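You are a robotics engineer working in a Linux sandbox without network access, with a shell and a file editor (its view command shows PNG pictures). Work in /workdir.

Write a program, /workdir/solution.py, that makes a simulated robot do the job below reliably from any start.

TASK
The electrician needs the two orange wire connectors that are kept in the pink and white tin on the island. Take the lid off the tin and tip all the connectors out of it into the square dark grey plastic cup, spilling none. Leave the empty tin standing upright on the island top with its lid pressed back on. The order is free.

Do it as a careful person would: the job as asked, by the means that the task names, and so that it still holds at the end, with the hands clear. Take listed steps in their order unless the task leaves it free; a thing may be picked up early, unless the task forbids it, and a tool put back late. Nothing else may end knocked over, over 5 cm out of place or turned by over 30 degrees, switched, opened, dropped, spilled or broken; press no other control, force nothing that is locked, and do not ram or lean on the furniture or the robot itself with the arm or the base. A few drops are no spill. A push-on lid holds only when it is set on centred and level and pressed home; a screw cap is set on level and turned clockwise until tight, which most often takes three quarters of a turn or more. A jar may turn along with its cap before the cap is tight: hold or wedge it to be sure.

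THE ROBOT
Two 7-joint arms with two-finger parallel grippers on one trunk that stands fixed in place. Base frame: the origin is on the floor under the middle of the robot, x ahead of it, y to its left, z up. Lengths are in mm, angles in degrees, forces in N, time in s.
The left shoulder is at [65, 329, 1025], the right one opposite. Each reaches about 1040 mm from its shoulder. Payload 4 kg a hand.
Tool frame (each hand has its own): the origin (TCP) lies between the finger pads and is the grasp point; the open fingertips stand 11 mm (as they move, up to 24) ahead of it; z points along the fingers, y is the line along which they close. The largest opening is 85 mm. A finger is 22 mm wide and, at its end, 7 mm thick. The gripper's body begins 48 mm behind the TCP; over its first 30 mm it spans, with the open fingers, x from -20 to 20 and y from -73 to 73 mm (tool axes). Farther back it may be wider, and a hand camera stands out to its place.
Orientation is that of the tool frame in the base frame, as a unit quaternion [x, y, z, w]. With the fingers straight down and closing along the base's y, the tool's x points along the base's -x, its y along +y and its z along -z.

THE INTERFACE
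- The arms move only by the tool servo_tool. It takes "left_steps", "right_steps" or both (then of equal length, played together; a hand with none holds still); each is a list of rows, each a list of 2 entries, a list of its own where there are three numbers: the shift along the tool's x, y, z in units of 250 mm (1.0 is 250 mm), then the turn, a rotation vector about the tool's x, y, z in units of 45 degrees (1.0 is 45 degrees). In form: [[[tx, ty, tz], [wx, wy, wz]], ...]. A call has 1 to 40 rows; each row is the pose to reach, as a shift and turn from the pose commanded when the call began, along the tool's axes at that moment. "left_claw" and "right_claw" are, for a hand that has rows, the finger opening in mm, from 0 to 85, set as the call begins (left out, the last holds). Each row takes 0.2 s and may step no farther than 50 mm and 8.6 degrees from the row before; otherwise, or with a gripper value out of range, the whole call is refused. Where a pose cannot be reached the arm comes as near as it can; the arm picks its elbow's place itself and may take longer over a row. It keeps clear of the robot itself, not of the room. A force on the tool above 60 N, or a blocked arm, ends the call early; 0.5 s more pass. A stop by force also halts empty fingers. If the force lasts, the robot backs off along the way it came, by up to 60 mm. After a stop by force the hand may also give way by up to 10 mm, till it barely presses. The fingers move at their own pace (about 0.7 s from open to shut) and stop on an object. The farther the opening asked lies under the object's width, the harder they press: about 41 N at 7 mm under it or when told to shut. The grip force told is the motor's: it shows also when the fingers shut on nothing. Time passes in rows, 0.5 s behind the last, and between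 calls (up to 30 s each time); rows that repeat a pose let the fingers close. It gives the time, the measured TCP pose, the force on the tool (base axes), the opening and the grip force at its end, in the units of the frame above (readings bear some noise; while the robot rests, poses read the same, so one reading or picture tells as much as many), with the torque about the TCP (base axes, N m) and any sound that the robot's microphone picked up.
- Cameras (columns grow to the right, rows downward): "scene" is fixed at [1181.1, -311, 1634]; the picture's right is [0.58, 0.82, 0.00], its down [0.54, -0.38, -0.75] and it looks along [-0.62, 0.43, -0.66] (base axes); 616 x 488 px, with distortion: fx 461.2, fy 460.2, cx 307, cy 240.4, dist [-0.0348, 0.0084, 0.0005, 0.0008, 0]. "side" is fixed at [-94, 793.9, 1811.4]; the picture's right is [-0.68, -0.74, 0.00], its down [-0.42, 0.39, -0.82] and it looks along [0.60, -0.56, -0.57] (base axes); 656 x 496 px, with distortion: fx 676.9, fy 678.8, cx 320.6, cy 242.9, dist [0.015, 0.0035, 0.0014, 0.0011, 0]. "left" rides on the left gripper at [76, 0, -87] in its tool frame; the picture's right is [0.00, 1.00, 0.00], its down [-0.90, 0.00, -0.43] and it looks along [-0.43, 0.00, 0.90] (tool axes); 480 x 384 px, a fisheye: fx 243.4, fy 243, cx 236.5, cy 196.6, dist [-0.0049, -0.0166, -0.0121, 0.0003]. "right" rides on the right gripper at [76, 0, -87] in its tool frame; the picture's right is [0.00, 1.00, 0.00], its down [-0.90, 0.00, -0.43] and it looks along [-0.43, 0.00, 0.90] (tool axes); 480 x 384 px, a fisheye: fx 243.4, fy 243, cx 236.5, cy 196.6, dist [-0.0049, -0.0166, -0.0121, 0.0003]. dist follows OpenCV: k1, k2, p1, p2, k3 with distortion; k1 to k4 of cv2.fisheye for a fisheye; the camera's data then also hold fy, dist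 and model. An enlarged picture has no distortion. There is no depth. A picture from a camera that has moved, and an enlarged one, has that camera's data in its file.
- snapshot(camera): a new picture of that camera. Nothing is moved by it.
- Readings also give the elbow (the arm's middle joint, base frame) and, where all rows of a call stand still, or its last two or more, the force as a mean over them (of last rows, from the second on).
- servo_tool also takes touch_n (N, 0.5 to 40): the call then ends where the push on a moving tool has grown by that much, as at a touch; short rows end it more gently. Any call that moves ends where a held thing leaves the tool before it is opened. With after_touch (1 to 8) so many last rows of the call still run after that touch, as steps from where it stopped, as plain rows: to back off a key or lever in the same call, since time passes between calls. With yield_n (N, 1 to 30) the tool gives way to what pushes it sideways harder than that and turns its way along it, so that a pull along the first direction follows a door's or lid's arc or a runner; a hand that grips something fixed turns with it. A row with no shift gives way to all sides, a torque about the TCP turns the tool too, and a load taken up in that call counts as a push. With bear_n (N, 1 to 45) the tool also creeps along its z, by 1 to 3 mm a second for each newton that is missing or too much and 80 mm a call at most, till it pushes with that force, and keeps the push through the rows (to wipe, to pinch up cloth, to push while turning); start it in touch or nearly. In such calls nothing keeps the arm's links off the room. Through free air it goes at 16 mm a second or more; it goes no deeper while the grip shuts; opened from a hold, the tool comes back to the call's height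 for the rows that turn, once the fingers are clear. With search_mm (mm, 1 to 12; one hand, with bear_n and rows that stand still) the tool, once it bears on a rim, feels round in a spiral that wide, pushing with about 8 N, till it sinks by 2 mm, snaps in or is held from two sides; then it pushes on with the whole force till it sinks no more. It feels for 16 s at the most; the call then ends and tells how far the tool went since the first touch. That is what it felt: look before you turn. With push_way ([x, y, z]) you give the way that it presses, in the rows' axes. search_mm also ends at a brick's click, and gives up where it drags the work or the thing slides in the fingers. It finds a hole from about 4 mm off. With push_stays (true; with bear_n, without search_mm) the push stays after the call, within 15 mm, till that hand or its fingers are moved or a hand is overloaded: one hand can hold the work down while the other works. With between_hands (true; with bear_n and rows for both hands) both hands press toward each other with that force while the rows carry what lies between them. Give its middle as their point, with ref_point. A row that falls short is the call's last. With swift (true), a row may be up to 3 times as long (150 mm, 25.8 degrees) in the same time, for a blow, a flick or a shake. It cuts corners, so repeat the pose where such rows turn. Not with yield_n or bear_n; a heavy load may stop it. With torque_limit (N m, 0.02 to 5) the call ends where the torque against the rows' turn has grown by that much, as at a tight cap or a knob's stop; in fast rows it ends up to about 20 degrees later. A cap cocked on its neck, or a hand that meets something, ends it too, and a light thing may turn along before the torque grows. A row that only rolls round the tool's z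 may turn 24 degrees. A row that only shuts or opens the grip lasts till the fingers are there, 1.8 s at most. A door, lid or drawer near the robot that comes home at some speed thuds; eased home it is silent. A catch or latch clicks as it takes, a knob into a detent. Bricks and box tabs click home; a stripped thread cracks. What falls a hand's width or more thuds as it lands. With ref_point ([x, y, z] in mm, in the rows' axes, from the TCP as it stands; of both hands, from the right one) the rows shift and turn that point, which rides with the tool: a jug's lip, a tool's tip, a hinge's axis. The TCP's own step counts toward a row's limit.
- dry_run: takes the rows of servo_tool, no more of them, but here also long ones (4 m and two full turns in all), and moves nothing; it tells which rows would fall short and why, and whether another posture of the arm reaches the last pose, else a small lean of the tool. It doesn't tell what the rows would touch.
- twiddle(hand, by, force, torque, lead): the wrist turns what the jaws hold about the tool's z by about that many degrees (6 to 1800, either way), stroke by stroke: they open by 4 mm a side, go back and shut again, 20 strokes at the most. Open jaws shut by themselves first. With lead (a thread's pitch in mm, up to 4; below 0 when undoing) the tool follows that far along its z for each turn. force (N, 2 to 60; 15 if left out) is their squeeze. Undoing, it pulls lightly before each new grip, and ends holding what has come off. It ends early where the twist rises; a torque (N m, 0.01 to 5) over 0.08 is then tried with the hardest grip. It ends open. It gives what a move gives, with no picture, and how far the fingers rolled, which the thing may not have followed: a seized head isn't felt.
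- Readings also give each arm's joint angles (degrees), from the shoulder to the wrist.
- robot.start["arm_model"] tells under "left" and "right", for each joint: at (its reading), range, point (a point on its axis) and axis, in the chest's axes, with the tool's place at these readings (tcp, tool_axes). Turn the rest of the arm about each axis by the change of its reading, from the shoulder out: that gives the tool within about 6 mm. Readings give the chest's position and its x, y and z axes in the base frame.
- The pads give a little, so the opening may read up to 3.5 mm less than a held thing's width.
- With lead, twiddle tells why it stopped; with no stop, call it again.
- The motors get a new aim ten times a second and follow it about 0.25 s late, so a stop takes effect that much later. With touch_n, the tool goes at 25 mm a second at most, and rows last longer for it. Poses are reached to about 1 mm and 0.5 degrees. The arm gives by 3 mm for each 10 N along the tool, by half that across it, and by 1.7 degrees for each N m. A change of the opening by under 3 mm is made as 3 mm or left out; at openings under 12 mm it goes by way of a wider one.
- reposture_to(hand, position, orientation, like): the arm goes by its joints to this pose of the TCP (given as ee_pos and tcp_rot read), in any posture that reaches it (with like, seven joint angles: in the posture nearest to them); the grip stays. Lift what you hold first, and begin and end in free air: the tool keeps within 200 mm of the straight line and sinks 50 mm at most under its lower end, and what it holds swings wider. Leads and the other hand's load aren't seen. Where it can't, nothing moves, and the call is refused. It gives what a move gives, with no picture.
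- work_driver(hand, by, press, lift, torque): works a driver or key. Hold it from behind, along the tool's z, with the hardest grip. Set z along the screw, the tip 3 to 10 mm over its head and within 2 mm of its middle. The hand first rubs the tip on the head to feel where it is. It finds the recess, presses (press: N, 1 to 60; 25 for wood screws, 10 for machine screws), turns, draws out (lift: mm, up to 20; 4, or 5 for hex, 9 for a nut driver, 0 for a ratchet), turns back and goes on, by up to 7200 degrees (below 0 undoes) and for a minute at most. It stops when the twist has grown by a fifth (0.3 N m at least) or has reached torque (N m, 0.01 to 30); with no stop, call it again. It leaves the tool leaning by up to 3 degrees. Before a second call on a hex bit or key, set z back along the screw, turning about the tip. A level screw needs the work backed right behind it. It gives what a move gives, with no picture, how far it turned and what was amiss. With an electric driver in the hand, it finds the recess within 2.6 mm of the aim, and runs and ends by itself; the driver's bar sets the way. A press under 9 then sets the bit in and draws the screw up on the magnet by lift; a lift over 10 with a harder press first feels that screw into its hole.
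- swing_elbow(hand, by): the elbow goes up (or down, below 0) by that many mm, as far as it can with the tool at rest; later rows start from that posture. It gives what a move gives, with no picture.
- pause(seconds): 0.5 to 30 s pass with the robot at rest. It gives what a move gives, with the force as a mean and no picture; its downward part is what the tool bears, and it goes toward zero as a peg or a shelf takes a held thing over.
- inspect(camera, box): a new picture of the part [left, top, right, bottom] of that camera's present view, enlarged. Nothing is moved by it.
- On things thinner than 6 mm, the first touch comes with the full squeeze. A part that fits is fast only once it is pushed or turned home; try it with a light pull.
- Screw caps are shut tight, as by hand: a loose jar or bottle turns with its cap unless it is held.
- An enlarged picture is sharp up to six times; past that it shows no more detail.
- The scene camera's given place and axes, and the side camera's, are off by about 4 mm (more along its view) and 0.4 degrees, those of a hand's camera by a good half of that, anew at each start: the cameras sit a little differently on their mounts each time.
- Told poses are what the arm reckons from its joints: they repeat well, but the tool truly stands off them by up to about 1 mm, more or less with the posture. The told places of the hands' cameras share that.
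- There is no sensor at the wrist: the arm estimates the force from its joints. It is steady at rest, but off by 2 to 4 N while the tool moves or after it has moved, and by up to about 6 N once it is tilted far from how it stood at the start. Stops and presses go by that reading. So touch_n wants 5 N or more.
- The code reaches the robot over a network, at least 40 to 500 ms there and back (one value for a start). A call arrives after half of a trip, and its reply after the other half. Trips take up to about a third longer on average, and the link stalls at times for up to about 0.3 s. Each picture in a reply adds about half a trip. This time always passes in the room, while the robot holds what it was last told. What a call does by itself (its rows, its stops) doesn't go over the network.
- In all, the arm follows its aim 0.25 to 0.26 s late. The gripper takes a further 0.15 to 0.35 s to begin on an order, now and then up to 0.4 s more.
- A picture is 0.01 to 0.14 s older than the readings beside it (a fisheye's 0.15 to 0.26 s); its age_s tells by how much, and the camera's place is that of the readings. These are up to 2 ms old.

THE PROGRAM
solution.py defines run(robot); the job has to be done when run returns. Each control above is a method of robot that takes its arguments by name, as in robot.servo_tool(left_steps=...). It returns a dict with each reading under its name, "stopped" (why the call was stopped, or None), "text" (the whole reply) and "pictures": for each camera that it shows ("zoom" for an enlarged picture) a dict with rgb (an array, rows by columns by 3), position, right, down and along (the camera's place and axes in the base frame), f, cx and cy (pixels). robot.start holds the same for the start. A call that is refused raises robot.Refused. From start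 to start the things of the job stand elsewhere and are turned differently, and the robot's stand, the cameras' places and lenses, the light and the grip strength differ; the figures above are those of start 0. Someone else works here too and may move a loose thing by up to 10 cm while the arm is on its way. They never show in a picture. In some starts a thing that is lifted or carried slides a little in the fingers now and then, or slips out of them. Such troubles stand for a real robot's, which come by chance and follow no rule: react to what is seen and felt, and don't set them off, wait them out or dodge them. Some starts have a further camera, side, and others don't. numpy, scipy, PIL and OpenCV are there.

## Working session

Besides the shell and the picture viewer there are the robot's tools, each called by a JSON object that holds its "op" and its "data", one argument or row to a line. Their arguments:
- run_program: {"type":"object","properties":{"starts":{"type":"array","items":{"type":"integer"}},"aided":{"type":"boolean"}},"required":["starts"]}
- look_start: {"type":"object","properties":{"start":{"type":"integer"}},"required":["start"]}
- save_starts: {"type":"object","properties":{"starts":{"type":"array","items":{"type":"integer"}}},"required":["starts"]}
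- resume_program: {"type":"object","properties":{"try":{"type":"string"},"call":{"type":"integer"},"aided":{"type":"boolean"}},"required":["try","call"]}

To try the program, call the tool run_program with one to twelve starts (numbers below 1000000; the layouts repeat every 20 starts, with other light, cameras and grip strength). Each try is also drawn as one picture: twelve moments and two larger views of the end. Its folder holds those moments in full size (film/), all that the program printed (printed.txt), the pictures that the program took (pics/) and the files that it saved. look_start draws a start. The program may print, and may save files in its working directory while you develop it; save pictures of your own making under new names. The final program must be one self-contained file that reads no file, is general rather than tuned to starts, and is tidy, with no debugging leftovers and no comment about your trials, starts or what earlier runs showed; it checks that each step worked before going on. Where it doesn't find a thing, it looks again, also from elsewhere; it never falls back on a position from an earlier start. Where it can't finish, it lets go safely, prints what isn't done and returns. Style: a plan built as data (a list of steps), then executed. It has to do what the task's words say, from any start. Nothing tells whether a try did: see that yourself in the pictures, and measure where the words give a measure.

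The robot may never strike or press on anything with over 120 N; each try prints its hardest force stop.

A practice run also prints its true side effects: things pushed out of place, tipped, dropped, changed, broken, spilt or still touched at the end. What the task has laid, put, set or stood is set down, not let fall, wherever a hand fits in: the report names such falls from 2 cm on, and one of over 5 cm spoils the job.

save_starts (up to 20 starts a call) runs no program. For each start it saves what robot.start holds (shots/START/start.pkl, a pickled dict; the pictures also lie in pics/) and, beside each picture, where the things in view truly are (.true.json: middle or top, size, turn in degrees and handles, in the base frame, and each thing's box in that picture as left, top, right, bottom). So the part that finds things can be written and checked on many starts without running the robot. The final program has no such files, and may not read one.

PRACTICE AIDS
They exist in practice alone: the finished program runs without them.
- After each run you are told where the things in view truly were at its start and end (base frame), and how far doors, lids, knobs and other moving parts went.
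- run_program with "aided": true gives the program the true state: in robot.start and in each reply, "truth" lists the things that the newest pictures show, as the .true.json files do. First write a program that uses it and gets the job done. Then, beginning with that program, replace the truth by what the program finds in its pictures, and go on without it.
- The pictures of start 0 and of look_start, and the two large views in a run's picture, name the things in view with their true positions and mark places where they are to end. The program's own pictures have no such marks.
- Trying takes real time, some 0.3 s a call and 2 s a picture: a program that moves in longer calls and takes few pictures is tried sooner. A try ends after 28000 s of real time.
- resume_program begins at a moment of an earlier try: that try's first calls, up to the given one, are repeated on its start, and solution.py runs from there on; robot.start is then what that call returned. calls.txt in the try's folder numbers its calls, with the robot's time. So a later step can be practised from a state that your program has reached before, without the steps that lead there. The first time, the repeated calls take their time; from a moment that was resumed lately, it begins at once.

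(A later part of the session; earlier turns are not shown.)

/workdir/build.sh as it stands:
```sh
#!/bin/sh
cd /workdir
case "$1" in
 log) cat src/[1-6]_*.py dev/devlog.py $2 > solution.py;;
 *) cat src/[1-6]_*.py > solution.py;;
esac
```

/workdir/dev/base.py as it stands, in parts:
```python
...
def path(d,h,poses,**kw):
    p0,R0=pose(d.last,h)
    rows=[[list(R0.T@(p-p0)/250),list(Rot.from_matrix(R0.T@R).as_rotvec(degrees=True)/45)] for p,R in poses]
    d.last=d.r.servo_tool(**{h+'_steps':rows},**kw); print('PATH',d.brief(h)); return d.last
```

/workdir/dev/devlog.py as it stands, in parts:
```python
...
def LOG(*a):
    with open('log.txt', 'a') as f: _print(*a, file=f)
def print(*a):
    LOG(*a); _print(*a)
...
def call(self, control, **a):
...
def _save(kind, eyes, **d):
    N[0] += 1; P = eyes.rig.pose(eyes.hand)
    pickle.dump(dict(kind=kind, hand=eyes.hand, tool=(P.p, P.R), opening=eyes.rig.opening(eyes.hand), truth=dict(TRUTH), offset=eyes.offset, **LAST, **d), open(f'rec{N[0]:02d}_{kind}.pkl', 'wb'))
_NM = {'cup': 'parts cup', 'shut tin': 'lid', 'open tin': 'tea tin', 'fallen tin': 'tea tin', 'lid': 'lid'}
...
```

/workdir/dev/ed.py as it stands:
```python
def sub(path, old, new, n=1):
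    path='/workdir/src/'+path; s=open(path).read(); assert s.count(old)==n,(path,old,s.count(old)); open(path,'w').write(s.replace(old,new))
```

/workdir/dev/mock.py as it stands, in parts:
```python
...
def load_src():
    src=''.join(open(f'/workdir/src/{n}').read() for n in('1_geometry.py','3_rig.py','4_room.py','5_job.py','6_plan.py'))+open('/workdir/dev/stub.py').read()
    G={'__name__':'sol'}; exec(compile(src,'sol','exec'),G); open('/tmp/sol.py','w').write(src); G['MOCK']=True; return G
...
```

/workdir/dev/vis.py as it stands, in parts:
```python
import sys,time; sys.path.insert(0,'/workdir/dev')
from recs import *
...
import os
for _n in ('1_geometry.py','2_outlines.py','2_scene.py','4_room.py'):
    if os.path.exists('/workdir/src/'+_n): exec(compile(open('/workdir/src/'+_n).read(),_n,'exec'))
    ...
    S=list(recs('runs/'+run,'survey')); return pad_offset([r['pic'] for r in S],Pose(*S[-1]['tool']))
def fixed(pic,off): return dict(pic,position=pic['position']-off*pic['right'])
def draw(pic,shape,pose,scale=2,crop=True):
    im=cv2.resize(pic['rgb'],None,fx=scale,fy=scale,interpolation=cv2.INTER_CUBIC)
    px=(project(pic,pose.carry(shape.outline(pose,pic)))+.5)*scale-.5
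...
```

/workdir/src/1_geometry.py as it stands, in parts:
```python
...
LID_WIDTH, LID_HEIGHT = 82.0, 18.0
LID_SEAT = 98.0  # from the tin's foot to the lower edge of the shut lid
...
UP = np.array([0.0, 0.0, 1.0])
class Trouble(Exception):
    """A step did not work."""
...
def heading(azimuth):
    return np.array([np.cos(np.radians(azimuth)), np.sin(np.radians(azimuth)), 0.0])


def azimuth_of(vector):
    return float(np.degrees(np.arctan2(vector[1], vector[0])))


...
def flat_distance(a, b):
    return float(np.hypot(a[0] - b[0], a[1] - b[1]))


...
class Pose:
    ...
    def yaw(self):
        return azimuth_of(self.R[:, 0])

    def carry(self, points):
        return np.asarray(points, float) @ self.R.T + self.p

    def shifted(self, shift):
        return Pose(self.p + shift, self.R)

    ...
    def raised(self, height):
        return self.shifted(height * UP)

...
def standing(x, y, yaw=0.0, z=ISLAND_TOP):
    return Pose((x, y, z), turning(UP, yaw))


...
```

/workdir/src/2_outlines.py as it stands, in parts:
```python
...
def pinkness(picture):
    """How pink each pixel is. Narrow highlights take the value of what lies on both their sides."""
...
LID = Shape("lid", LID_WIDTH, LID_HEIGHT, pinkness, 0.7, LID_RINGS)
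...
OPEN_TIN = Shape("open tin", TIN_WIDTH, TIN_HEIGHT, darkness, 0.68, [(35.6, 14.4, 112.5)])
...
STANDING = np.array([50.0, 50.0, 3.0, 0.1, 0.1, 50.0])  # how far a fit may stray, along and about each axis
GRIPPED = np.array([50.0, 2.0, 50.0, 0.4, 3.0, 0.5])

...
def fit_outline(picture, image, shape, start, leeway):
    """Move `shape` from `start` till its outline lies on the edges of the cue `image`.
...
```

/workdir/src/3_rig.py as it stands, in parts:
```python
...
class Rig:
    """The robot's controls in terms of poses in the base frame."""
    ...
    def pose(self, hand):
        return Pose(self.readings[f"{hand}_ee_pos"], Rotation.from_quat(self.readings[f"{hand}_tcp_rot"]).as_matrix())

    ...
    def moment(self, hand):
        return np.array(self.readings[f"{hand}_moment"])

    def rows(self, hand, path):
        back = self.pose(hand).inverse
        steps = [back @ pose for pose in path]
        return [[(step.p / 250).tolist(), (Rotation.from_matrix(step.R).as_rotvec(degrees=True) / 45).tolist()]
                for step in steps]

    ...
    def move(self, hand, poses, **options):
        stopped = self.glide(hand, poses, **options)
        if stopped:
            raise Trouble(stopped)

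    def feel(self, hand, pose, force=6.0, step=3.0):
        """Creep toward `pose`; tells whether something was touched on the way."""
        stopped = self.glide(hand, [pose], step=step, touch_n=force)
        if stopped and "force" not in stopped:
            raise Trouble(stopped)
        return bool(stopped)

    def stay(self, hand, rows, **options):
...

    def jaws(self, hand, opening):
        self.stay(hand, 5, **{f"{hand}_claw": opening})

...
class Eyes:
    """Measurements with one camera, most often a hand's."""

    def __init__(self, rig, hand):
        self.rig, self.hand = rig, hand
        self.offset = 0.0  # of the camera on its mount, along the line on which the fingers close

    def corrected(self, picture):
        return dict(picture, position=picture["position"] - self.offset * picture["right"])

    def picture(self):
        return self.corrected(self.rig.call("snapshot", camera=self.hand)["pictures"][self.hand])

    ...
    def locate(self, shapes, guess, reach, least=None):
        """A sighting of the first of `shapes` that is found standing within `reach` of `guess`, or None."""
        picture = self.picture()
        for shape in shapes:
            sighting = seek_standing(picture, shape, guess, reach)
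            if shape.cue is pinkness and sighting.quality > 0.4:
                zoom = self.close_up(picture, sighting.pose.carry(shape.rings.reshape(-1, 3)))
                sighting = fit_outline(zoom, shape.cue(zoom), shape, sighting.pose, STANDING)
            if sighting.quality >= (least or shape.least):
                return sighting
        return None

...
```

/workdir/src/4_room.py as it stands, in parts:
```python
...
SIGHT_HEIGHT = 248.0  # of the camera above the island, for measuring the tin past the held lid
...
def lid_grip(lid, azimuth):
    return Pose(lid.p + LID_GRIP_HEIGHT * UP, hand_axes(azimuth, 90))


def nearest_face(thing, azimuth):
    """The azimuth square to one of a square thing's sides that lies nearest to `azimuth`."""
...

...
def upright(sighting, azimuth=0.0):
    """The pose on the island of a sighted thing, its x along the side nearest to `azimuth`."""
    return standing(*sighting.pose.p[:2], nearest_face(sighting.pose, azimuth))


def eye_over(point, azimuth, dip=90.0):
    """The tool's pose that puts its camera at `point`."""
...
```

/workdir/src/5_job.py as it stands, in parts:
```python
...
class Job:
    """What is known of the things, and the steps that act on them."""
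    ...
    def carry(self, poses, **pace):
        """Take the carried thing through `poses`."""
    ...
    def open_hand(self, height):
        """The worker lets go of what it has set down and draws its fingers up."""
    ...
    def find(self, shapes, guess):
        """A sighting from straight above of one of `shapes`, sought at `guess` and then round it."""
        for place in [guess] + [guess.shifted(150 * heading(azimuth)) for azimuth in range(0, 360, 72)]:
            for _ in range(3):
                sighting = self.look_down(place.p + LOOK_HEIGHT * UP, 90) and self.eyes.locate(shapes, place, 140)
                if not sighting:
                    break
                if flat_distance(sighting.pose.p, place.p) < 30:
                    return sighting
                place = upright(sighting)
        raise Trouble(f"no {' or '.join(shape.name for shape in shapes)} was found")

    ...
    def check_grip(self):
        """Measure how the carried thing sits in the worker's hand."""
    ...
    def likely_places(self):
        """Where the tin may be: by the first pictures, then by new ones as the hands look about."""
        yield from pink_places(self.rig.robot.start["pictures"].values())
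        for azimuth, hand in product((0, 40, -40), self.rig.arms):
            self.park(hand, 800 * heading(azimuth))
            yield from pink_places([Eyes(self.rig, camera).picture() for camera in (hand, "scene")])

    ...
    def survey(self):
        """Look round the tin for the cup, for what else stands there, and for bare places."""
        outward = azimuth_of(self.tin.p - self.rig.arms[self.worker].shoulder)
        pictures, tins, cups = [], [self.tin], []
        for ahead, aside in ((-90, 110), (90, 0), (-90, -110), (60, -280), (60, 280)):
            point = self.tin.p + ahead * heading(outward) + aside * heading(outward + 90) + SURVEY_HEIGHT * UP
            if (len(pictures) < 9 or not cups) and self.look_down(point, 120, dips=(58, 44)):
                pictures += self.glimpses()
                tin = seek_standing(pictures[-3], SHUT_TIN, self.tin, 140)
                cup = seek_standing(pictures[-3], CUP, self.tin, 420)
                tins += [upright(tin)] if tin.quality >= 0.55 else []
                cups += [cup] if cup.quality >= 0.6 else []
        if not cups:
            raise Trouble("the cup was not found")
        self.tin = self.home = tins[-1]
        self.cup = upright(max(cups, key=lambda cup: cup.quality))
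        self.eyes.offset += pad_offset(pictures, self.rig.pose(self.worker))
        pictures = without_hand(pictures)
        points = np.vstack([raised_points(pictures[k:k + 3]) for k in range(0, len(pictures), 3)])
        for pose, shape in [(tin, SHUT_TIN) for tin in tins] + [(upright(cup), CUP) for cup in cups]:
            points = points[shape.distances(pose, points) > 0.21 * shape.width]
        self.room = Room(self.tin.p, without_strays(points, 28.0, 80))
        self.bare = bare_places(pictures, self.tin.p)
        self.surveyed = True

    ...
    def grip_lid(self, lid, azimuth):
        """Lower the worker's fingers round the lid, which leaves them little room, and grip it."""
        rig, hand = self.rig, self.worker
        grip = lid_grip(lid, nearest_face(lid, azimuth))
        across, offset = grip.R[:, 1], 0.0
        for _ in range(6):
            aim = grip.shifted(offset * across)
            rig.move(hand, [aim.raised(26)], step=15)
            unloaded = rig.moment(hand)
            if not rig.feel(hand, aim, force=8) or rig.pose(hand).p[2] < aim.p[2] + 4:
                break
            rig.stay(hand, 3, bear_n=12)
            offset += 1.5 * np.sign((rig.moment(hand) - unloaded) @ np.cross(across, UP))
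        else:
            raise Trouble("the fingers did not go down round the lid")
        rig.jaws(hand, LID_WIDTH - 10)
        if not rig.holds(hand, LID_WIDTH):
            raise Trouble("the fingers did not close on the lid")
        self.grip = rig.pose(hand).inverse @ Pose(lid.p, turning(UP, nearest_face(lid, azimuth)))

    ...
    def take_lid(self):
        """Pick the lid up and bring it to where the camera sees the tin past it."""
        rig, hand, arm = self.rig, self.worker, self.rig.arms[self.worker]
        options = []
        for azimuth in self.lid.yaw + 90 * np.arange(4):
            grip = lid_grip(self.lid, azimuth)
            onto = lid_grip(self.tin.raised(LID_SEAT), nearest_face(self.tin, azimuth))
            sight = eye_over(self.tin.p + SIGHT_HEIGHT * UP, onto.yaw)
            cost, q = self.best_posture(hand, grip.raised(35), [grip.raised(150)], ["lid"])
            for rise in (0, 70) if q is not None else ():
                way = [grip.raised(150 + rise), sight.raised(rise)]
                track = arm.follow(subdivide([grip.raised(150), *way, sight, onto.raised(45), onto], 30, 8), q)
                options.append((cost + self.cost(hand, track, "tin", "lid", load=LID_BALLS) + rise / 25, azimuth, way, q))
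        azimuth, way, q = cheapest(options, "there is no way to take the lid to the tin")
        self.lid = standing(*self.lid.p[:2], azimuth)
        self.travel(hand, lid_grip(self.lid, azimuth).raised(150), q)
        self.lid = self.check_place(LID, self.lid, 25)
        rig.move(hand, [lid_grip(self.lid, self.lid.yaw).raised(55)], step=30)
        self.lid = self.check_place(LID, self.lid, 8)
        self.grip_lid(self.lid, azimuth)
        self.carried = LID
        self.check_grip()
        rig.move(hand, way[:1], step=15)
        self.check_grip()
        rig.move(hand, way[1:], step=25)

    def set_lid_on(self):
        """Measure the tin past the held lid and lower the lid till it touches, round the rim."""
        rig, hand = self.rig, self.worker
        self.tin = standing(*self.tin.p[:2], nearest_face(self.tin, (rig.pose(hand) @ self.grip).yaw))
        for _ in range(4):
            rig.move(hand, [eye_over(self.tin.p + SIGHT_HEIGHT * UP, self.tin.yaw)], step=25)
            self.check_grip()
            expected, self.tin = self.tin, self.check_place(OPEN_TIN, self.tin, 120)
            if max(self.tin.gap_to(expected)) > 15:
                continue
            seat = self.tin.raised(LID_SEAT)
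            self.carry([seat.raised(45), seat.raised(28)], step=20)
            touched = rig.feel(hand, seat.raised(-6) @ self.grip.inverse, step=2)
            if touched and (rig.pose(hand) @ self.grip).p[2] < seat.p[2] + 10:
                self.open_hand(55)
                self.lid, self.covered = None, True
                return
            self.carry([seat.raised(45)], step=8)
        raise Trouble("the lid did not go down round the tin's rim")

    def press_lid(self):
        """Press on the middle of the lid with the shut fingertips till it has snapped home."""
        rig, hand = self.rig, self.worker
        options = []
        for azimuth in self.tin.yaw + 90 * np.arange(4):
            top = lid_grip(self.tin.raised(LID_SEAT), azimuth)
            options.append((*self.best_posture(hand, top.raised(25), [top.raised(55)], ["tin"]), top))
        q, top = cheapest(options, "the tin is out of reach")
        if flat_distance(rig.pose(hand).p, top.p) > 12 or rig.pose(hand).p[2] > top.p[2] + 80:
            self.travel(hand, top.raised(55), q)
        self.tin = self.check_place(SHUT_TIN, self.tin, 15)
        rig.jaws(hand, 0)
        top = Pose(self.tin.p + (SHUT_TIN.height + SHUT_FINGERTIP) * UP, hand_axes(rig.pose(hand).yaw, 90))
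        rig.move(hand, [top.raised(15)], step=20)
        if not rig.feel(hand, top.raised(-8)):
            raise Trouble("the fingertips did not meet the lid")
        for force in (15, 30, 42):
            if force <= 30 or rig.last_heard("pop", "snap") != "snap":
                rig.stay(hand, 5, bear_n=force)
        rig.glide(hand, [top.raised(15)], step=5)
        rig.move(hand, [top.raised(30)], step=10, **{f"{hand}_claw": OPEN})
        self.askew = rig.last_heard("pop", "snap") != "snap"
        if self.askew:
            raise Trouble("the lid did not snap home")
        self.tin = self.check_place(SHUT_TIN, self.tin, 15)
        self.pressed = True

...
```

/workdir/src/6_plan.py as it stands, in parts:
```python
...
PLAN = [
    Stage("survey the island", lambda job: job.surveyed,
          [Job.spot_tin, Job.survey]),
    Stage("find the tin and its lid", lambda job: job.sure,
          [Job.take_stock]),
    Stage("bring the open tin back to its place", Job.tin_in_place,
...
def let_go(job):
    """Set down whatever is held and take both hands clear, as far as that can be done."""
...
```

```bash
cd /workdir; grep -h -A4 "STEP press_lid" runs/01[89]*/log.txt >/dev/null; for d in runs/019_start16[0-5]; do sed -n '/STEP press_lid/,$p' $d/log.txt | grep "touch_n\|bear_n" | cut -c1-120 | head -3; done; cp -r src /tmp/src_019
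cat > /tmp/e5.py <<'E'
import sys; sys.path.insert(0,'/workdir/dev')
from ed import sub
sub('1_geometry.py','''        return azimuth_of(self.R[:, 0])

''','''        return azimuth_of(self.R[:, 0])

    @property
    def leans(self):
        return self.R[2, 2] < np.cos(np.radians(4))

''')
sub('2_outlines.py','''GRIPPED = np.array(''','''LEANING = np.array([50.0, 50.0, 6.0, 10.0, 10.0, 50.0])
GRIPPED = np.array(''')
sub('3_rig.py','''    def rows(self, hand, path):''','''    def picture(self, camera):
        return self.call("snapshot", camera=camera)["pictures"][camera]

    def rows(self, hand, path):''')
sub('3_rig.py','''    def jaws(self, hand, opening):''','''    def side_of_touch(self, hand, unloaded):
        """Bear down on what the hand has touched; toward which finger it lies, by the moment's change."""
        across = self.pose(hand).R[:, 1]
        self.stay(hand, 3, bear_n=14)
        return across * np.sign((self.moment(hand) - unloaded) @ np.cross(across, UP))

    def jaws(self, hand, opening):''')
sub('3_rig.py','''    """Measurements with one camera, most often a hand's."""''','''    """Measurements with a hand's camera."""''')
sub('3_rig.py','''        self.offset = 0.0  # of the camera on its mount, along the line on which the fingers close
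''','''        self.offset = np.zeros(3)  # how far the camera's told place is off, in the tool frame
''')
sub('3_rig.py','''picture["position"] - self.offset * picture["right"])''','''picture["position"] - self.rig.pose(self.hand).R @ self.offset)''')
sub('3_rig.py','''self.corrected(self.rig.call("snapshot", camera=self.hand)["pictures"][self.hand])''','''self.corrected(self.rig.picture(self.hand))''')
sub('3_rig.py','''                sighting = fit_outline(zoom, shape.cue(zoom), shape, sighting.pose, STANDING)
''','''                sighting = fit_outline(zoom, pinkness(zoom), shape, sighting.pose, STANDING)
                cocked = fit_outline(zoom, pinkness(zoom), shape, sighting.pose, LEANING)
                sighting = cocked if cocked.pose.leans else sighting
''')
sub('4_room.py','''    """The pose on the island of a sighted thing, its x along the side nearest to `azimuth`."""
    return standing(*sighting.pose.p[:2], nearest_face(sighting.pose, azimuth))
''','''    """The pose on the island of a thing under its sighted top, its x along the side nearest to `azimuth`."""
    top = sighting.pose.carry((sighting.shape.height - LID_HEIGHT / 2) * UP)
    return standing(*top[:2], nearest_face(sighting.pose, azimuth))
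''')
sub('5_job.py','''                if flat_distance(sighting.pose.p, place.p) < 30:''','''                if flat_distance(upright(sighting).p, place.p) < 30:''')
sub('5_job.py','''[Eyes(self.rig, camera).picture() for camera''','''[self.rig.picture(camera) for camera''')
sub('5_job.py','''self.eyes.offset += pad_offset''','''self.eyes.offset[1] += pad_offset''')
sub('5_job.py','''        grip = lid_grip(lid, nearest_face(lid, azimuth))
        across, offset = grip.R[:, 1], 0.0
        for _ in range(6):
            aim = grip.shifted(offset * across)
''','''        aim = lid_grip(lid, nearest_face(lid, azimuth))
        for _ in range(6):
''')
sub('5_job.py','''            rig.stay(hand, 3, bear_n=12)
            offset += 1.5 * np.sign((rig.moment(hand) - unloaded) @ np.cross(across, UP))
''','''            aim = aim.shifted(1.5 * rig.side_of_touch(hand, unloaded))
''')
sub('5_job.py','''        self.carried = LID
        self.check_grip()
        rig.move(hand, way[:1], step=15)
''','''        self.carried, felt = LID, self.grip
        self.check_grip()
        self.eyes.offset[2] += self.grip.p[2] - felt.p[2]  # the lid's height is known while it lies on the island
        rig.move(hand, way[:1], step=15)
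''')
sub('5_job.py','''        """Measure the tin past the held lid and lower the lid till it touches, round the rim."""
        rig, hand = self.rig, self.worker
''','''        """Measure the tin past the held lid and lower the lid round its rim. Where it catches, aim that way."""
        rig, hand, correction = self.rig, self.worker, np.zeros(3)
''')
sub('5_job.py','''        for _ in range(4):
            rig.move(hand, [eye_over(self.tin.p + SIGHT_HEIGHT''','''        for _ in range(7):
            rig.move(hand, [eye_over(self.tin.p + SIGHT_HEIGHT''')
sub('5_job.py','''            seat = self.tin.raised(LID_SEAT)
            self.carry([seat.raised(45), seat.raised(28)], step=20)
            touched = rig.feel(hand, seat.raised(-6) @ self.grip.inverse, step=2)
            if touched and (rig.pose(hand) @ self.grip).p[2] < seat.p[2] + 10:
                self.open_hand(55)
                self.lid, self.covered = None, True
                return
            self.carry([seat.raised(45)], step=8)
''','''            seat = self.tin.raised(LID_SEAT).shifted(correction)
            self.carry([seat.raised(45), seat.raised(31)], step=20)
            unloaded = rig.moment(hand)
            touched = any(rig.feel(hand, seat.raised(height) @ self.grip.inverse, step=2) for height in (19, -9))
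            self.check_grip()
            lid = rig.pose(hand) @ self.grip
            if lid.leans:
                correction -= heading(azimuth_of(lid.R[:, 2]))
            elif lid.p[2] > seat.p[2] + 6:
                correction += rig.side_of_touch(hand, unloaded)
            elif touched:
                self.open_hand(55)
                self.lid, self.covered = None, True
                return
            rig.move(hand, [rig.pose(hand).raised(45)], step=8)
''')
sub('5_job.py','''        rig.move(hand, [top.raised(15)], step=20)
        if not rig.feel(hand, top.raised(-8)):
            raise Trouble("the fingertips did not meet the lid")
''','''        rig.move(hand, [top.raised(20)], step=20)
        if not rig.feel(hand, top.raised(-8)):
            raise Trouble("the fingertips did not meet the lid")
        self.askew = rig.pose(hand).p[2] > top.p[2] + 4
        if self.askew:
            raise Trouble("the lid sits askew")
''')
E
python /tmp/e5.py
sed -i "s/offset=eyes.offset,/offset=eyes.offset.copy(),/" dev/devlog.py
python - <<'E'
p='/workdir/dev/vis.py'; s=open(p).read()
s=s.replace("def fixed(pic,off): return dict(pic,position=pic['position']-off*pic['right'])","""def fixed(pic,off):
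    off=np.array([0,off,0]) if np.ndim(off)==0 else off
    return dict(pic,position=pic['position']-off[1]*np.array(pic['right'])-off[2]*(.9*np.array(pic['along'])-.43*np.array(pic['down'])))""")
open(p,'w').write(s)
E
cat > dev/bias.py <<'E'

# dev only: several lid placings per run, each with a false offset of the tin (along, across the hand)
def run(robot):
    job = Job(robot); k = int(abs(robot.start['left_ee_pos'][0]) * 10) % 4
    for st in PLAN[:2]:
        if not st.done(job):
            for f in st.steps: f(job)
    job.poured = True
    _cp = Job.check_place; B = [None]
    def cp(self, shape, *a, **kw):
        p = _cp(self, shape, *a, **kw)
        return p.shifted(p.R @ [*B[0], 0]) if shape is OPEN_TIN else p
    Job.check_place = cp
    _side = Rig.side_of_touch
    def side(self, hand, un):
        v = _side(self, hand, un); LOG(f"   side {v @ self.pose(hand).R[:, 1]:.0f} dM={(self.moment(hand) - un) @ np.cross(self.pose(hand).R[:, 1], UP):.2f}"); return v
    Rig.side_of_touch = side
    for b in [(2.5, 0), (0, 2.5), (-2.5, 0), (0, -2.5), (2, 2), (-2, 2)]:
        B[0] = b; LOG('BIAS', b)
        job.askew, job.pressed = True, False
        for _ in range(8):
            undone = [st for st in PLAN if not st.done(job)]
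            if not undone: break
            try:
                for f in undone[0].steps: f(job)
            except Trouble as t:
                print(f"Could not {undone[0].goal}: {t}"); job.sure = False; let_go(job)
        job.sure = False
E
./build.sh log dev/bias.py; python -c "import solution"
```

```text
  #151 257.9 ser l {'touch_n': 6.0} p=[582.0,216.2,1031.1] F=[1.4,0.3,1.7] M=[0.01,0.07,0.01] w=0.0 q=[23,32,19,66,-10,8
  #152 259.5 ser l {'bear_n': 15} p=[582.1,215.9,1029.6] F=[-0.5,0.5,14.1] M=[0.03,0.18,-0.01] w=0.0 q=[23,32,19,67,-10,
  #153 261.1 ser l {'bear_n': 30} p=[582.2,215.9,1029.3] F=[-4.1,0.9,30.3] M=[0.08,0.25,0.03] w=0.0 q=[23,32,19,68,-10,8
  #123 214.3 ser l {'touch_n': 6.0} p=[629.4,204.5,1031.4] F=[-0.9,-0.3,1.0] M=[-0.12,-0.15,-0.01] w=0.0 q=[22,40,23,52,
  #124 215.9 ser l {'bear_n': 15} p=[629.1,204.6,1031.1] F=[-1.8,-0.2,15.7] M=[-0.18,-0.16,0.01] w=0.0 q=[22,40,23,54,-1
  #125 217.4 ser l {'bear_n': 30} p=[629.3,204.6,1030.8] F=[-4.6,0.3,30.0] M=[-0.14,-0.09,0.02] w=0.0 q=[22,39,23,54,-15
  #128 255.5 ser l {'touch_n': 6.0} p=[571.0,159.0,1031.1] F=[-0.5,0.6,0.4] M=[-0.09,0.01,-0.07] w=0.0 q=[28,33,19,65,-1
  #129 257.2 ser l {'bear_n': 15} p=[571.1,159.0,1030.7] F=[-2.7,1.4,14.5] M=[-0.07,0.12,-0.07] w=0.0 q=[28,33,19,65,-10
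  #130 259.0 ser l {'bear_n': 30} p=[571.2,158.9,1030.6] F=[-4.5,2.5,30.6] M=[-0.01,0.14,-0.06] w=0.0 q=[28,32,19,66,-10
  #125 281.7 ser l {'touch_n': 6.0} p=[561.9,158.0,1031.1] F=[1.0,-0.1,1.4] M=[0.01,0.1,0.05] w=0.0 q=[20,31,3,67,-1,82,
  #126 283.6 ser l {'bear_n': 15} p=[562.1,158.3,1029.7] F=[-1.3,2.5,13.6] M=[0.15,0.26,-0.02] w=0.0 q=[20,31,3,67,-1,81
  #127 285.5 ser l {'bear_n': 30} p=[562.1,158.2,1029.5] F=[-3.6,3.4,29.1] M=[0.18,0.42,0.0] w=0.0 q=[20,31,3,68,-1,81,-
  #130 217.8 ser l {'touch_n': 6.0} p=[629.1,303.0,1031.8] F=[-0.8,0.3,-0.5] M=[0.03,-0.17,0.15] w=0.0 q=[7,37,10,56,-6,
  #131 219.4 ser l {'bear_n': 15} p=[629.1,302.9,1030.4] F=[-2.8,0.2,14.5] M=[0.1,-0.21,0.16] w=0.0 q=[7,37,10,57,-6,86,
  #132 221.0 ser l {'bear_n': 30} p=[629.1,302.9,1030.3] F=[-6.1,0.5,29.6] M=[0.09,-0.01,0.16] w=0.0 q=[7,37,10,58,-6,85
```

```bash
cd /workdir; for d in runs/01[2-9]*/; do sed -n '/STEP press_lid/,$p' $d/log.txt 2>/dev/null| grep -m1 "touch_n" | sed 's/.* p=\[[^,]*,[^,]*,\([^]]*\)\].*/\1/'; done | sort -n | tr '\n' ' '; sed -i 's/self.askew = rig.pose(hand).p\[2\] > top.p\[2\] + 4/self.askew = rig.pose(hand).p[2] > top.p[2] + 5/' src/5_job.py; ./build.sh log dev/bias.py
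```

```text
1030.0 1030.2 1030.4 1030.5 1030.8 1030.9 1030.9 1031.0 1031.0 1031.0 1031.1 1031.1 1031.1 1031.1 1031.1 1031.1 1031.1 1031.1 1031.2 1031.2 1031.2 1031.3 1031.3 1031.4 1031.4 1031.4 1031.4 1031.5 1031.5 1031.5 1031.6 1031.6 1031.8 1031.8 1031.9 1033.6 
```

{"op": "run_program", "data": {
  "starts": [171,172],
  "aided": true
}}

```text
start 171: the program ran to its end; ended at 1621 s after 1225 calls; force stops 0; side effects: tea tin/cap on the floor; picture: runs/020_start171/film.png
truly, at the start (base frame, mm): tea tin middle [630.0, 111.0, 946.0], turned 90.0 degrees; parts cup middle [797.0, 223.0, 932.0], turned 75.0 degrees; island top top [1000.0, -50.0, 890.0], turned 90.0 degrees; lid middle [630.0, 111.0, 997.0], turned 90.0 degrees; fitting list middle [575.0, -145.0, 893.0], its own corners [[662.0, 8.0, 893.0], [448.0, -22.0, 893.0], [487.0, -298.0, 893.0], [701.0, -268.0, 893.0]], 100% lying open; clipboard middle [577.0, -163.0, 896.0], turned -172.0 degrees
truly, at the end (base frame, mm): tea tin middle [634.0, 113.0, 946.0], turned 89.0 degrees; parts cup middle [797.0, 223.0, 932.0], turned 75.0 degrees; wire connector middle [646.0, 112.0, 906.0], turned 89.0 degrees; wire connector middle [622.0, 112.0, 906.0], turned 89.0 degrees; island top top [1000.0, -50.0, 890.0], turned 90.0 degrees; first clipboard clip middle [597.0, -304.0, 908.0], turned to -0.0 degrees (shut 0.0, open 30.0); clipboard middle [577.0, -163.0, 896.0], turned -172.0 degrees; fitting list middle [575.0, -145.0, 893.0], its own corners [[662.0, 8.0, 893.0], [448.0, -22.0, 893.0], [487.0, -298.0, 893.0], [701.0, -268.0, 893.0]], 100% lying open; glue bottle middle [688.0, 377.0, 982.0], turned 55.0 degrees
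truly, parts that move: first clipboard clip turns from 0 (shut) to 30 (open) degrees: -0 at the start, -0 to -0 on the way, -0 at the end; island pan unit upper drawer slides from 0 (shut) to 454 (open) mm: 0 at the start, 0 to 0 on the way, -0 at the end; yellow tape measure hook slides from 0 (shut) to 75 (open) mm: -0 at the start, -0 to -0 on the way, -0 at the end; island pan unit centre drawer slides from 0 (shut) to 454 (open) mm: 0 at the start, 0 to 0 on the way, 0 at the end; island cutlery unit upper drawer slides from 0 (shut) to 454 (open) mm: 0 at the start, 0 to 0 on the way, 0 at the end
Could not take the lid off: the right hand fell short by 79 mm and 16 degrees
Could not set the lid on the empty tin: the lid did not go down round the tin's rim
Could not set the lid on the empty tin: the lid did not go down round the tin's rim
Could not set the lid on the empty tin: the lid did not go down round the tin's rim
Could not set the lid on the empty tin: the left hand fell short by 16 mm and 0 degrees
Could not set the lid on the empty tin: the lid did not go down round the tin's rim
Could not set the lid on the empty tin: the left hand fell short by 7 mm and 1 degrees
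Could not set the lid on the empty tin: the lid has slipped
Could not set the lid on the empty tin: stopped in row 4 (left hand): the held thing left the tool; the commanded pose is now the measured one
Could not find the tin and its lid: no lid was found
Could not find the tin and its lid: no lid was found
Could not find the tin and its lid: no lid was found
Could not find the tin and its lid: no lid was found
Could not find the tin and its lid: no lid was found
Could not find the tin and its lid: no lid was found
Could not find the tin and its lid: no lid was found
Could not find the tin and its lid: no lid was found
Could not find the tin and its lid: no lid was found
Could not find the tin and its lid: no lid was found
Could not find the tin and its lid: no lid was found
Could not find the tin and its lid: no lid was found
Could not find the tin and its lid: no lid was found

start 172: the program ran to its end; ended at 1047 s after 712 calls; force stops 0; side effects: none; picture: runs/020_start172/film.png
truly, at the start (base frame, mm): tea tin middle [630.0, 109.0, 946.0], turned 90.0 degrees; parts cup middle [884.0, 121.0, 932.0], turned -118.0 degrees; island top top [1000.0, -50.0, 890.0], turned 90.0 degrees; lid middle [630.0, 109.0, 997.0], turned 90.0 degrees; fitting list middle [575.0, -145.0, 893.0], its own corners [[662.0, 8.0, 893.0], [448.0, -22.0, 893.0], [487.0, -298.0, 893.0], [701.0, -268.0, 893.0]], 100% lying open; clipboard middle [577.0, -163.0, 896.0], turned -172.0 degrees; first clipboard clip middle [597.0, -304.0, 908.0], turned to -0.0 degrees (shut 0.0, open 30.0)
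truly, at the end (base frame, mm): tea tin middle [635.0, 111.0, 946.0], turned 90.0 degrees; parts cup middle [884.0, 121.0, 932.0], turned -118.0 degrees; island top top [1000.0, -50.0, 890.0], turned 90.0 degrees; lid middle [614.0, 111.0, 1003.0], turned 91.0 degrees; fitting list middle [575.0, -145.0, 893.0], its own corners [[662.0, 8.0, 893.0], [448.0, -22.0, 893.0], [487.0, -298.0, 893.0], [701.0, -268.0, 893.0]], 100% lying open; clipboard middle [577.0, -163.0, 896.0], turned -172.0 degrees; glue bottle middle [688.0, 378.0, 982.0], turned 55.0 degrees; first clipboard clip middle [597.0, -304.0, 908.0], turned to -0.0 degrees (shut 0.0, open 30.0); tape roll middle [889.0, -101.0, 908.0], turned 90.0 degrees; island pan unit upper drawer middle [648.0, 223.0, 775.0], slid to 0.0 (shut 0.0, open 454.0); tape measure middle [833.0, -296.0, 929.0], turned 50.0 degrees; tape measure middle [793.0, 389.0, 929.0], turned 80.0 degrees; yellow tape measure hook middle [846.0, -279.0, 901.0], slid to -0.0 (shut 0.0, open 75.0)
truly, parts that move: first clipboard clip turns from 0 (shut) to 30 (open) degrees: -0 at the start, -0 to -0 on the way, -0 at the end; island pan unit upper drawer slides from 0 (shut) to 454 (open) mm: 0 at the start, 0 to 0 on the way, 0 at the end; yellow tape measure hook slides from 0 (shut) to 75 (open) mm: -0 at the start, -0 to -0 on the way, -0 at the end; island pan unit centre drawer slides from 0 (shut) to 454 (open) mm: 0 at the start, 0 to 0 on the way, 0 at the end
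Could not set the lid on the empty tin: the left hand fell short by 20 mm and 6 degrees
While letting go: there is no free place for the lid
Could not find the tin and its lid: no shut tin or open tin or fallen tin was found
Could not find the tin and its lid: no shut tin or open tin or fallen tin was found
Could not press the lid home: the shut tin is not where it was
Could not take the lid off: the shut tin is not where it was
Could not take the lid off: the shut tin is not where it was
Could not take the lid off: the shut tin is not where it was
Could not find the tin and its lid: no shut tin or open tin or fallen tin was found
Could not find the tin and its lid: no shut tin or open tin or fallen tin was found
Could not take the lid off: the shut tin is not where it was
Could not find the tin and its lid: no shut tin or open tin or fallen tin was found
Could not take the lid off: the shut tin is not where it was
Could not take the lid off: the shut tin is not where it was
Could not take the lid off: the shut tin is not where it was
Could not find the tin and its lid: no shut tin or open tin or fallen tin was found
Could not find the tin and its lid: no shut tin or open tin or fallen tin was found
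Could not find the tin and its lid: no shut tin or open tin or fallen tin was found
Could not find the tin and its lid: no shut tin or open tin or fallen tin was found
Could not find the tin and its lid: no shut tin or open tin or fallen tin was found
```

```bash
cd /workdir; cat > dev/setlog.py <<'E'
import sys,re
step=None
for l in open(f'/workdir/runs/{sys.argv[1]}/log.txt'):
    l=l.rstrip()
    if l.startswith('STEP'): step=l.split()[1]
    if l.startswith(('BIAS','Could','While')): print(l[:100]); continue
    if step!='set_lid_on': continue
    g=lambda n:(re.search(' '+n+r'(\[[^ ]*)',l) or [0,''])[1]
    if "touch_n" in l and 'row' in l or 'bear_n' in l or 'claw' in l:
        print('  ',l.split()[0],'bear' if 'bear' in l else 'open' if 'claw' in l else 'touch',g('p='),g('F='),'tin',g('tin'),'lid',g('lid'))
    if 'in_hand' in l and len(sys.argv)>2 or ' side ' in l: print(l[:110])
E
python dev/setlog.py 020_start171 | head -90; python dev/setlog.py 020_start172 v | head -70
```

```text
BIAS (2.5, 0)
Could not take the lid off: the right hand fell short by 79 mm and 16 degrees
   #98 touch [636.0,111.9,1015.3] [-0.1,-0.2,-0.6] tin [630,111,946]y90t0 lid [632,111,1012]y90t0
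   #100 bear [636.4,111.9,1010.1] [1.4,0.8,6.7] tin [630,111,946]y90t0 lid [633,111,1007]y90t7
   side 1 dM=0.18
   #108 touch [635.1,111.0,1015.2] [-0.6,0.6,0.7] tin [630,111,946]y90t0 lid [632,110,1012]y90t0
   #110 bear [635.7,110.9,1014.6] [-2.4,0.1,12.1] tin [630,111,946]y90t0 lid [633,110,1011]y90t1
   side 1 dM=0.01
   #118 touch [635.8,110.1,1015.3] [-0.3,0.7,-0.2] tin [630,111,946]y90t0 lid [633,109,1012]y90t1
   #120 bear [636.3,110.0,1015.1] [-5.1,0.8,12.5] tin [630,111,947]y90t0 lid [634,109,1012]y90t1
   side 1 dM=0.03
   #128 touch [635.4,108.7,1015.5] [0.5,1.6,0.0] tin [630,111,946]y90t0 lid [632,108,1012]y90t0
   #130 bear [635.9,108.8,1015.1] [-3.4,1.7,11.9] tin [631,111,947]y90t0 lid [633,108,1012]y90t0
   side 1 dM=0.19
   #138 touch [635.3,108.1,1015.2] [-1.1,-1.8,-1.5] tin [630,111,946]y90t0 lid [633,107,1012]y90t1
   #140 bear [635.8,108.0,1015.1] [-5.7,-0.2,12.4] tin [631,111,946]y90t0 lid [633,107,1012]y90t1
   side -1 dM=-0.01
   #148 touch [636.4,108.5,1015.2] [-2.7,-1.4,-1.4] tin [631,111,946]y90t0 lid [634,108,1012]y90t1
   #150 bear [636.8,108.5,1015.0] [-7.0,0.1,12.2] tin [631,111,947]y90t0 lid [634,108,1012]y90t1
   side -1 dM=-0.28
   #158 touch [635.6,109.3,1021.9] [-0.8,0.6,0.1] tin [631,111,946]y90t0 lid [633,109,1012]y90t1
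   #160 bear [635.9,109.1,1021.7] [-4.0,1.9,12.8] tin [631,111,946]y90t0 lid [633,108,1012]y90t1
   side -1 dM=-0.17
Could not set the lid on the empty tin: the lid did not go down round the tin's rim
   #192 touch [636.8,111.0,1014.9] [-2.3,-0.3,-0.5] tin [631,111,946]y90t0 lid [632,110,1012]y90t1
   #194 bear [636.5,110.9,1008.6] [-0.6,0.2,7.5] tin [631,111,947]y90t0 lid [633,110,1006]y90t9
   side 1 dM=0.06
   #202 touch [636.8,110.4,1015.1] [0.5,0.8,-0.2] tin [631,111,946]y90t0 lid [633,110,1012]y90t1
   #204 bear [637.7,110.1,1012.7] [-4.0,1.4,11.1] tin [631,111,946]y90t0 lid [635,110,1010]y90t4
   side 1 dM=0.07
   #212 touch [637.0,109.1,1015.1] [-2.0,0.0,-0.5] tin [631,111,946]y90t0 lid [634,108,1012]y90t1
   #214 bear [638.0,108.7,1015.1] [-5.7,1.3,12.1] tin [631,111,946]y90t0 lid [635,108,1012]y90t1
   side 1 dM=0.02
   #222 touch [637.2,108.3,1015.2] [-0.4,0.1,1.8] tin [631,111,946]y90t0 lid [634,107,1012]y90t1
   #224 bear [638.6,108.0,1015.0] [-3.4,0.4,11.4] tin [632,111,947]y90t0 lid [636,107,1012]y90t1
   side -1 dM=-0.22
   #232 touch [636.7,109.2,1015.0] [-1.9,0.6,0.0] tin [631,111,946]y90t0 lid [634,108,1012]y90t1
   #234 bear [637.9,108.5,1014.7] [-5.5,1.4,13.2] tin [632,110,946]y90t0 lid [635,108,1012]y90t0
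   side 1 dM=0.40
   #242 touch [637.2,108.3,1014.9] [-1.0,0.5,0.0] tin [632,110,946]y90t0 lid [634,107,1012]y90t2
   #244 bear [638.1,107.8,1014.5] [-4.2,1.2,12.1] tin [632,110,946]y90t0 lid [635,107,1012]y90t1
   side -1 dM=-0.03
   #252 touch [636.8,109.5,1020.1] [-0.7,-0.8,0.9] tin [632,110,946]y90t0 lid [634,109,1012]y90t1
   #254 bear [637.2,109.4,1020.0] [-4.1,0.1,11.6] tin [632,110,946]y90t0 lid [635,109,1012]y90t0
   side -1 dM=-0.06
Could not set the lid on the empty tin: the lid did not go down round the tin's rim
   #286 touch [637.9,111.9,1015.0] [-1.2,1.3,1.9] tin [632,110,946]y90t0 lid [633,111,1012]y90t0
   #288 bear [638.0,111.7,1012.1] [-0.8,-0.5,9.8] tin [632,110,946]y90t0 lid [634,111,1009]y90t5
   side -1 dM=-0.37
   #296 touch [637.4,112.4,1015.4] [-0.7,0.4,-1.1] tin [632,110,946]y90t0 lid [634,112,1012]y89t1
   #298 bear [637.6,112.1,1015.2] [-3.3,2.1,11.6] tin [632,110,947]y90t0 lid [634,111,1012]y90t1
   side 1 dM=0.46
   #306 touch [638.2,110.5,1016.2] [-1.4,-0.5,-0.2] tin [632,110,946]y90t0 lid [635,110,1009]y90t8
   #308 bear [638.0,110.5,1011.2] [0.5,0.9,9.1] tin [632,110,946]y90t0 lid [635,110,1004]y90t12
   side 1 dM=0.43
   #316 touch [637.7,110.4,1016.6] [-1.1,0.5,1.2] tin [631,110,946]y90t0 lid [635,110,1009]y90t5
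   #318 bear [639.2,110.3,1013.4] [-3.6,0.9,6.5] tin [632,110,946]y90t0 lid [637,109,1006]y90t9
   side -1 dM=-0.09
   #326 touch [636.0,110.4,1020.2] [-0.8,1.0,-0.1] tin [632,110,946]y90t0 lid [635,110,1013]y89t1
   #328 bear [640.2,110.0,1018.5] [-3.3,-0.3,10.7] tin [633,110,946]y90t0 lid [639,109,1011]y89t1
   side -1 dM=-0.22
   #336 touch [636.9,111.3,1018.8] [-1.9,-0.3,2.4] tin [633,110,946]y90t0 lid [636,110,1012]y90t1
   #338 bear [639.8,110.7,1016.6] [-3.0,2.0,7.0] tin [633,110,946]y89t0 lid [639,110,1009]y90t4
   side 1 dM=0.61
   #346 touch [636.9,110.7,1018.2] [0.0,-0.4,-0.1] tin [633,111,946]y89t0 lid [636,110,1011]y90t2
   #348 bear [641.0,110.6,1016.5] [-4.4,-0.1,9.4] tin [633,111,946]y89t0 lid [641,110,1010]y90t5
   side -1 dM=-0.21
Could not set the lid on the empty tin: the lid did not go down round the tin's rim
BIAS (0, 2.5)
   #380 touch [636.3,114.0,1021.6] [-0.3,1.0,-0.8] tin [633,111,946]y89t0 lid [632,113,1012]y89t0
   #382 bear [636.1,114.1,1020.8] [-4.1,1.3,12.3] tin [633,111,947]y89t0 lid [633,113,1011]y89t1
   side 1 dM=0.53
   #390 touch [636.3,112.9,1021.2] [-0.5,1.9,0.4] tin [633,111,946]y89t0 lid [632,112,1012]y89t0
   #392 bear [636.4,113.0,1020.7] [-1.8,2.1,11.9] tin [633,111,947]y89t0 lid [633,112,1011]y89t1
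   side 1 dM=0.58
   #400 touch [636.7,111.8,1007.6] [-0.8,-1.2,0.0] tin [633,111,946]y89t0 lid [633,111,998]y89t0
   #402 open [636.7,111.8,1007.7] [-1.4,-1.2,-0.4] tin [633,111,946]y89t0 lid [633,111,998]y88t0
   #452 touch [636.8,114.4,1015.0] [-0.7,-0.9,1.2] tin [633,111,946]y89t0 lid [633,114,1012]y89t0
   #454 bear [636.9,113.9,1014.4] [-1.2,1.2,11.7] tin [633,111,947]y89t0 lid [633,113,1011]y89t1
   side 1 dM=0.36
   #462 touch [637.0,113.0,1004.8] [-1.1,-1.1,1.4] tin [633,112,946]y89t0 lid [633,112,999]y89t1
   #464 open [637.0,113.2,1004.7] [-1.6,0.1,-0.3] tin [633,112,946]y89t0 lid [633,112,998]y89t0
BIAS (-2.5, 0)
   #531 touch [634.3,112.2,1014.9] [-0.2,0.3,0.3] tin [634,112,946]y89t0 lid [630,112,1012]y88t0
   #533 bear [634.8,112.3,1011.9] [-2.4,-1.5,8.7] tin [634,112,947]y89t0 lid [631,112,1009]y89t5
   side -1 dM=-0.01
   #541 touch [636.3,113.3,1014.4] [-0.8,0.8,-0.3] tin [634,112,946]y89t0 lid [632,113,1012]y89t1
   #543 bear [636.2,113.2,1012.7] [-3.5,1.4,12.8] tin [634,112,947]y89t0 lid [631,113,1010]y88t4
   side 1 dM=0.41
   #552 touch [638.4,112.4,1019.4] [1.2,-1.0,0.2] tin [634,112,946]y88t0 lid [632,112,1011]y88t1
BIAS (2.5, 0)
   rec12 in_hand lid: change=[0.6,0.1,0.4] [-0.0,-0.5,0.0] tool_in_thing=[-0.7,0.3,12.4]
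   #88 touch [632.6,108.6,1015.2] [-1.7,2.2,0.9] tin [630,109,946]y90t0 lid [632,109,1012]y90t1
   rec14 in_hand lid: change=[-0.8,0.1,-0.3] [0.0,1.3,0.1] tool_in_thing=[-0.2,0.2,12.7]
   #90 bear [632.8,108.7,1009.5] [-0.4,1.3,5.3] tin [630,109,947]y90t0 lid [633,109,1006]y90t9
   side -1 dM=-0.11
   rec15 in_hand lid: change=[-0.2,0.1,0.8] [-0.0,8.2,-0.0] tool_in_thing=[-1.7,0.1,11.9]
   #97 touch [631.4,109.0,1015.3] [-0.9,1.9,0.4] tin [630,109,946]y90t0 lid [632,109,1012]y90t0
   rec17 in_hand lid: change=[-0.4,-0.3,-0.5] [-0.0,-0.3,0.0] tool_in_thing=[-1.2,0.4,12.3]
   #99 bear [632.5,108.7,1008.8] [-1.7,1.9,5.4] tin [630,109,946]y90t0 lid [634,109,1006]y90t10
   side 1 dM=0.27
   rec18 in_hand lid: change=[-1.9,0.5,0.6] [-0.0,7.1,-0.1] tool_in_thing=[-0.8,-0.0,11.7]
   #106 touch [632.8,108.6,1010.2] [-0.4,0.2,-0.3] tin [630,109,946]y90t0 lid [635,109,1008]y91t8
   rec20 in_hand lid: change=[1.0,-0.3,0.9] [-0.0,4.9,-0.0] tool_in_thing=[-2.7,0.3,10.6]
   rec21 in_hand lid: change=[-0.2,-0.3,-0.5] [-0.0,3.3,0.0] tool_in_thing=[-3.1,0.6,10.9]
   #114 touch [629.1,109.5,1013.6] [0.1,1.5,0.0] tin [630,109,946]y90t0 lid [632,110,1011]y90t2
   rec23 in_hand lid: change=[0.7,0.2,0.5] [-0.0,0.3,-0.0] tool_in_thing=[-3.9,0.4,10.4]
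   #116 bear [633.7,108.5,1006.8] [-1.6,0.2,6.2] tin [631,109,946]y90t0 lid [637,109,1005]y90t11
   side -1 dM=-0.13
   rec24 in_hand lid: change=[-1.3,-0.2,0.6] [0.0,9.1,0.1] tool_in_thing=[-4.1,0.6,9.2]
   #123 touch [629.1,109.6,1010.9] [-0.5,1.4,-2.2] tin [631,109,946]y90t0 lid [633,110,1010]y91t4
   rec26 in_hand lid: change=[0.3,0.6,0.1] [-0.0,1.0,0.0] tool_in_thing=[-4.6,-0.0,9.0]
   #125 bear [635.0,108.7,1006.5] [-2.4,2.0,7.6] tin [635,109,946]y91t0 lid [639,109,1006]y91t10
   side 1 dM=0.06
   rec27 in_hand lid: change=[-0.8,-0.2,0.3] [-0.0,9.1,0.1] tool_in_thing=[-5.1,0.2,8.0]
   #133 touch [632.4,109.8,1010.7] [0.4,1.7,-1.4] tin [635,111,946]y90t0 lid [637,110,1011]y90t4
   rec29 in_hand lid: change=[-0.2,0.2,-0.2] [-0.0,4.1,0.1] tool_in_thing=[-5.5,0.1,7.8]
   rec30 in_hand lid: change=[-0.6,-0.6,0.9] [-0.0,-0.1,0.1] tool_in_thing=[-5.0,0.7,6.9]
   #141 touch [631.6,110.7,998.2] [0.6,2.1,0.6] tin [636,111,946]y90t0 lid [636,111,999]y91t1
   rec32 in_hand lid: change=[0.8,0.2,-1.1] [-0.0,0.0,0.1] tool_in_thing=[-5.8,0.5,8.0]
   #143 open [631.6,110.8,998.2] [0.9,2.3,-0.7] tin [636,111,946]y90t0 lid [636,111,998]y91t0
BIAS (0, 2.5)
   rec45 in_hand lid: change=[-0.3,0.2,0.3] [-0.0,0.2,0.0] tool_in_thing=[-0.5,0.1,12.6]
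   #212 touch [636.4,113.1,1015.6] [-0.9,1.2,1.3] tin [636,110,946]y90t0 lid [636,113,1012]y90t0
   rec47 in_hand lid: change=[-0.1,-0.4,-0.4] [-0.0,0.5,-0.1] tool_in_thing=[-0.5,0.5,13.0]
   #214 bear [636.4,112.3,1015.0] [-2.4,1.7,11.0] tin [636,110,947]y90t0 lid [636,113,1011]y90t1
   side 1 dM=0.28
   rec48 in_hand lid: change=[0.4,0.4,0.4] [0.0,-0.3,0.1] tool_in_thing=[-0.9,0.1,12.6]
   #222 touch [635.0,111.4,1002.2] [-1.1,1.7,1.1] tin [635,112,946]y90t0 lid [635,112,998]y90t0
   rec50 in_hand lid: change=[-0.6,-0.1,-0.7] [0.0,0.8,-0.0] tool_in_thing=[-0.4,0.2,13.3]
   #224 open [635.1,111.4,1002.3] [-1.0,1.6,0.0] tin [635,111,946]y90t0 lid [635,112,998]y90t0
BIAS (-2.5, 0)
   rec63 in_hand lid: change=[0.4,0.6,0.2] [0.0,-0.6,0.0] tool_in_thing=[-0.6,-0.1,12.5]
   #293 touch [632.5,110.7,1015.1] [-0.1,1.1,1.1] tin [635,111,946]y90t0 lid [633,111,1011]y90t1
   rec65 in_hand lid: change=[-0.1,-0.2,-0.3] [0.0,1.1,0.1] tool_in_thing=[-0.7,0.1,12.7]
   #295 bear [632.7,111.1,1010.8] [-1.7,1.5,7.7] tin [635,111,947]y90t0 lid [632,111,1007]y90t8
   side 1 dM=0.13
   rec66 in_hand lid: change=[1.0,-0.2,1.0] [0.0,-8.3,0.0] tool_in_thing=[0.1,0.3,11.9]
   #303 touch [633.0,110.4,1014.2] [-1.0,0.0,0.6] tin [635,111,946]y90t0 lid [632,111,1011]y90t3
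   rec68 in_hand lid: change=[0.5,-0.0,0.4] [0.0,-2.2,0.1] tool_in_thing=[0.0,0.3,11.5]
   #305 bear [632.6,110.6,1008.6] [0.3,0.1,5.8] tin [635,111,946]y90t0 lid [631,111,1006]y91t10
   side 1 dM=0.05
   rec69 in_hand lid: change=[0.3,-0.0,-0.3] [-0.1,-7.5,-0.0] tool_in_thing=[1.2,0.4,11.7]
Could not set the lid on the empty tin: the left hand fell short by 20 mm and 6 degrees
While letting go: there is no free place for the lid
Could not find the tin and its lid: no shut tin or open tin or fallen tin was found
Could not find the tin and its lid: no shut tin or open tin or fallen tin was found
Could not press the lid home: the shut tin is not where it was
BIAS (0, -2.5)
Could not take the lid off: the shut tin is not where it was
Could not take the lid off: the shut tin is not where it was
Could not take the lid off: the shut tin is not where it was
Could not find the tin and its lid: no shut tin or open tin or fallen tin was found
BIAS (2, 2)
Could not find the tin and its lid: no shut tin or open tin or fallen tin was found
Could not take the lid off: the shut tin is not where it was
Could not find the tin and its lid: no shut tin or open tin or fallen tin was found
Could not take the lid off: the shut tin is not where it was
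Could not take the lid off: the shut tin is not where it was
BIAS (-2, 2)
```

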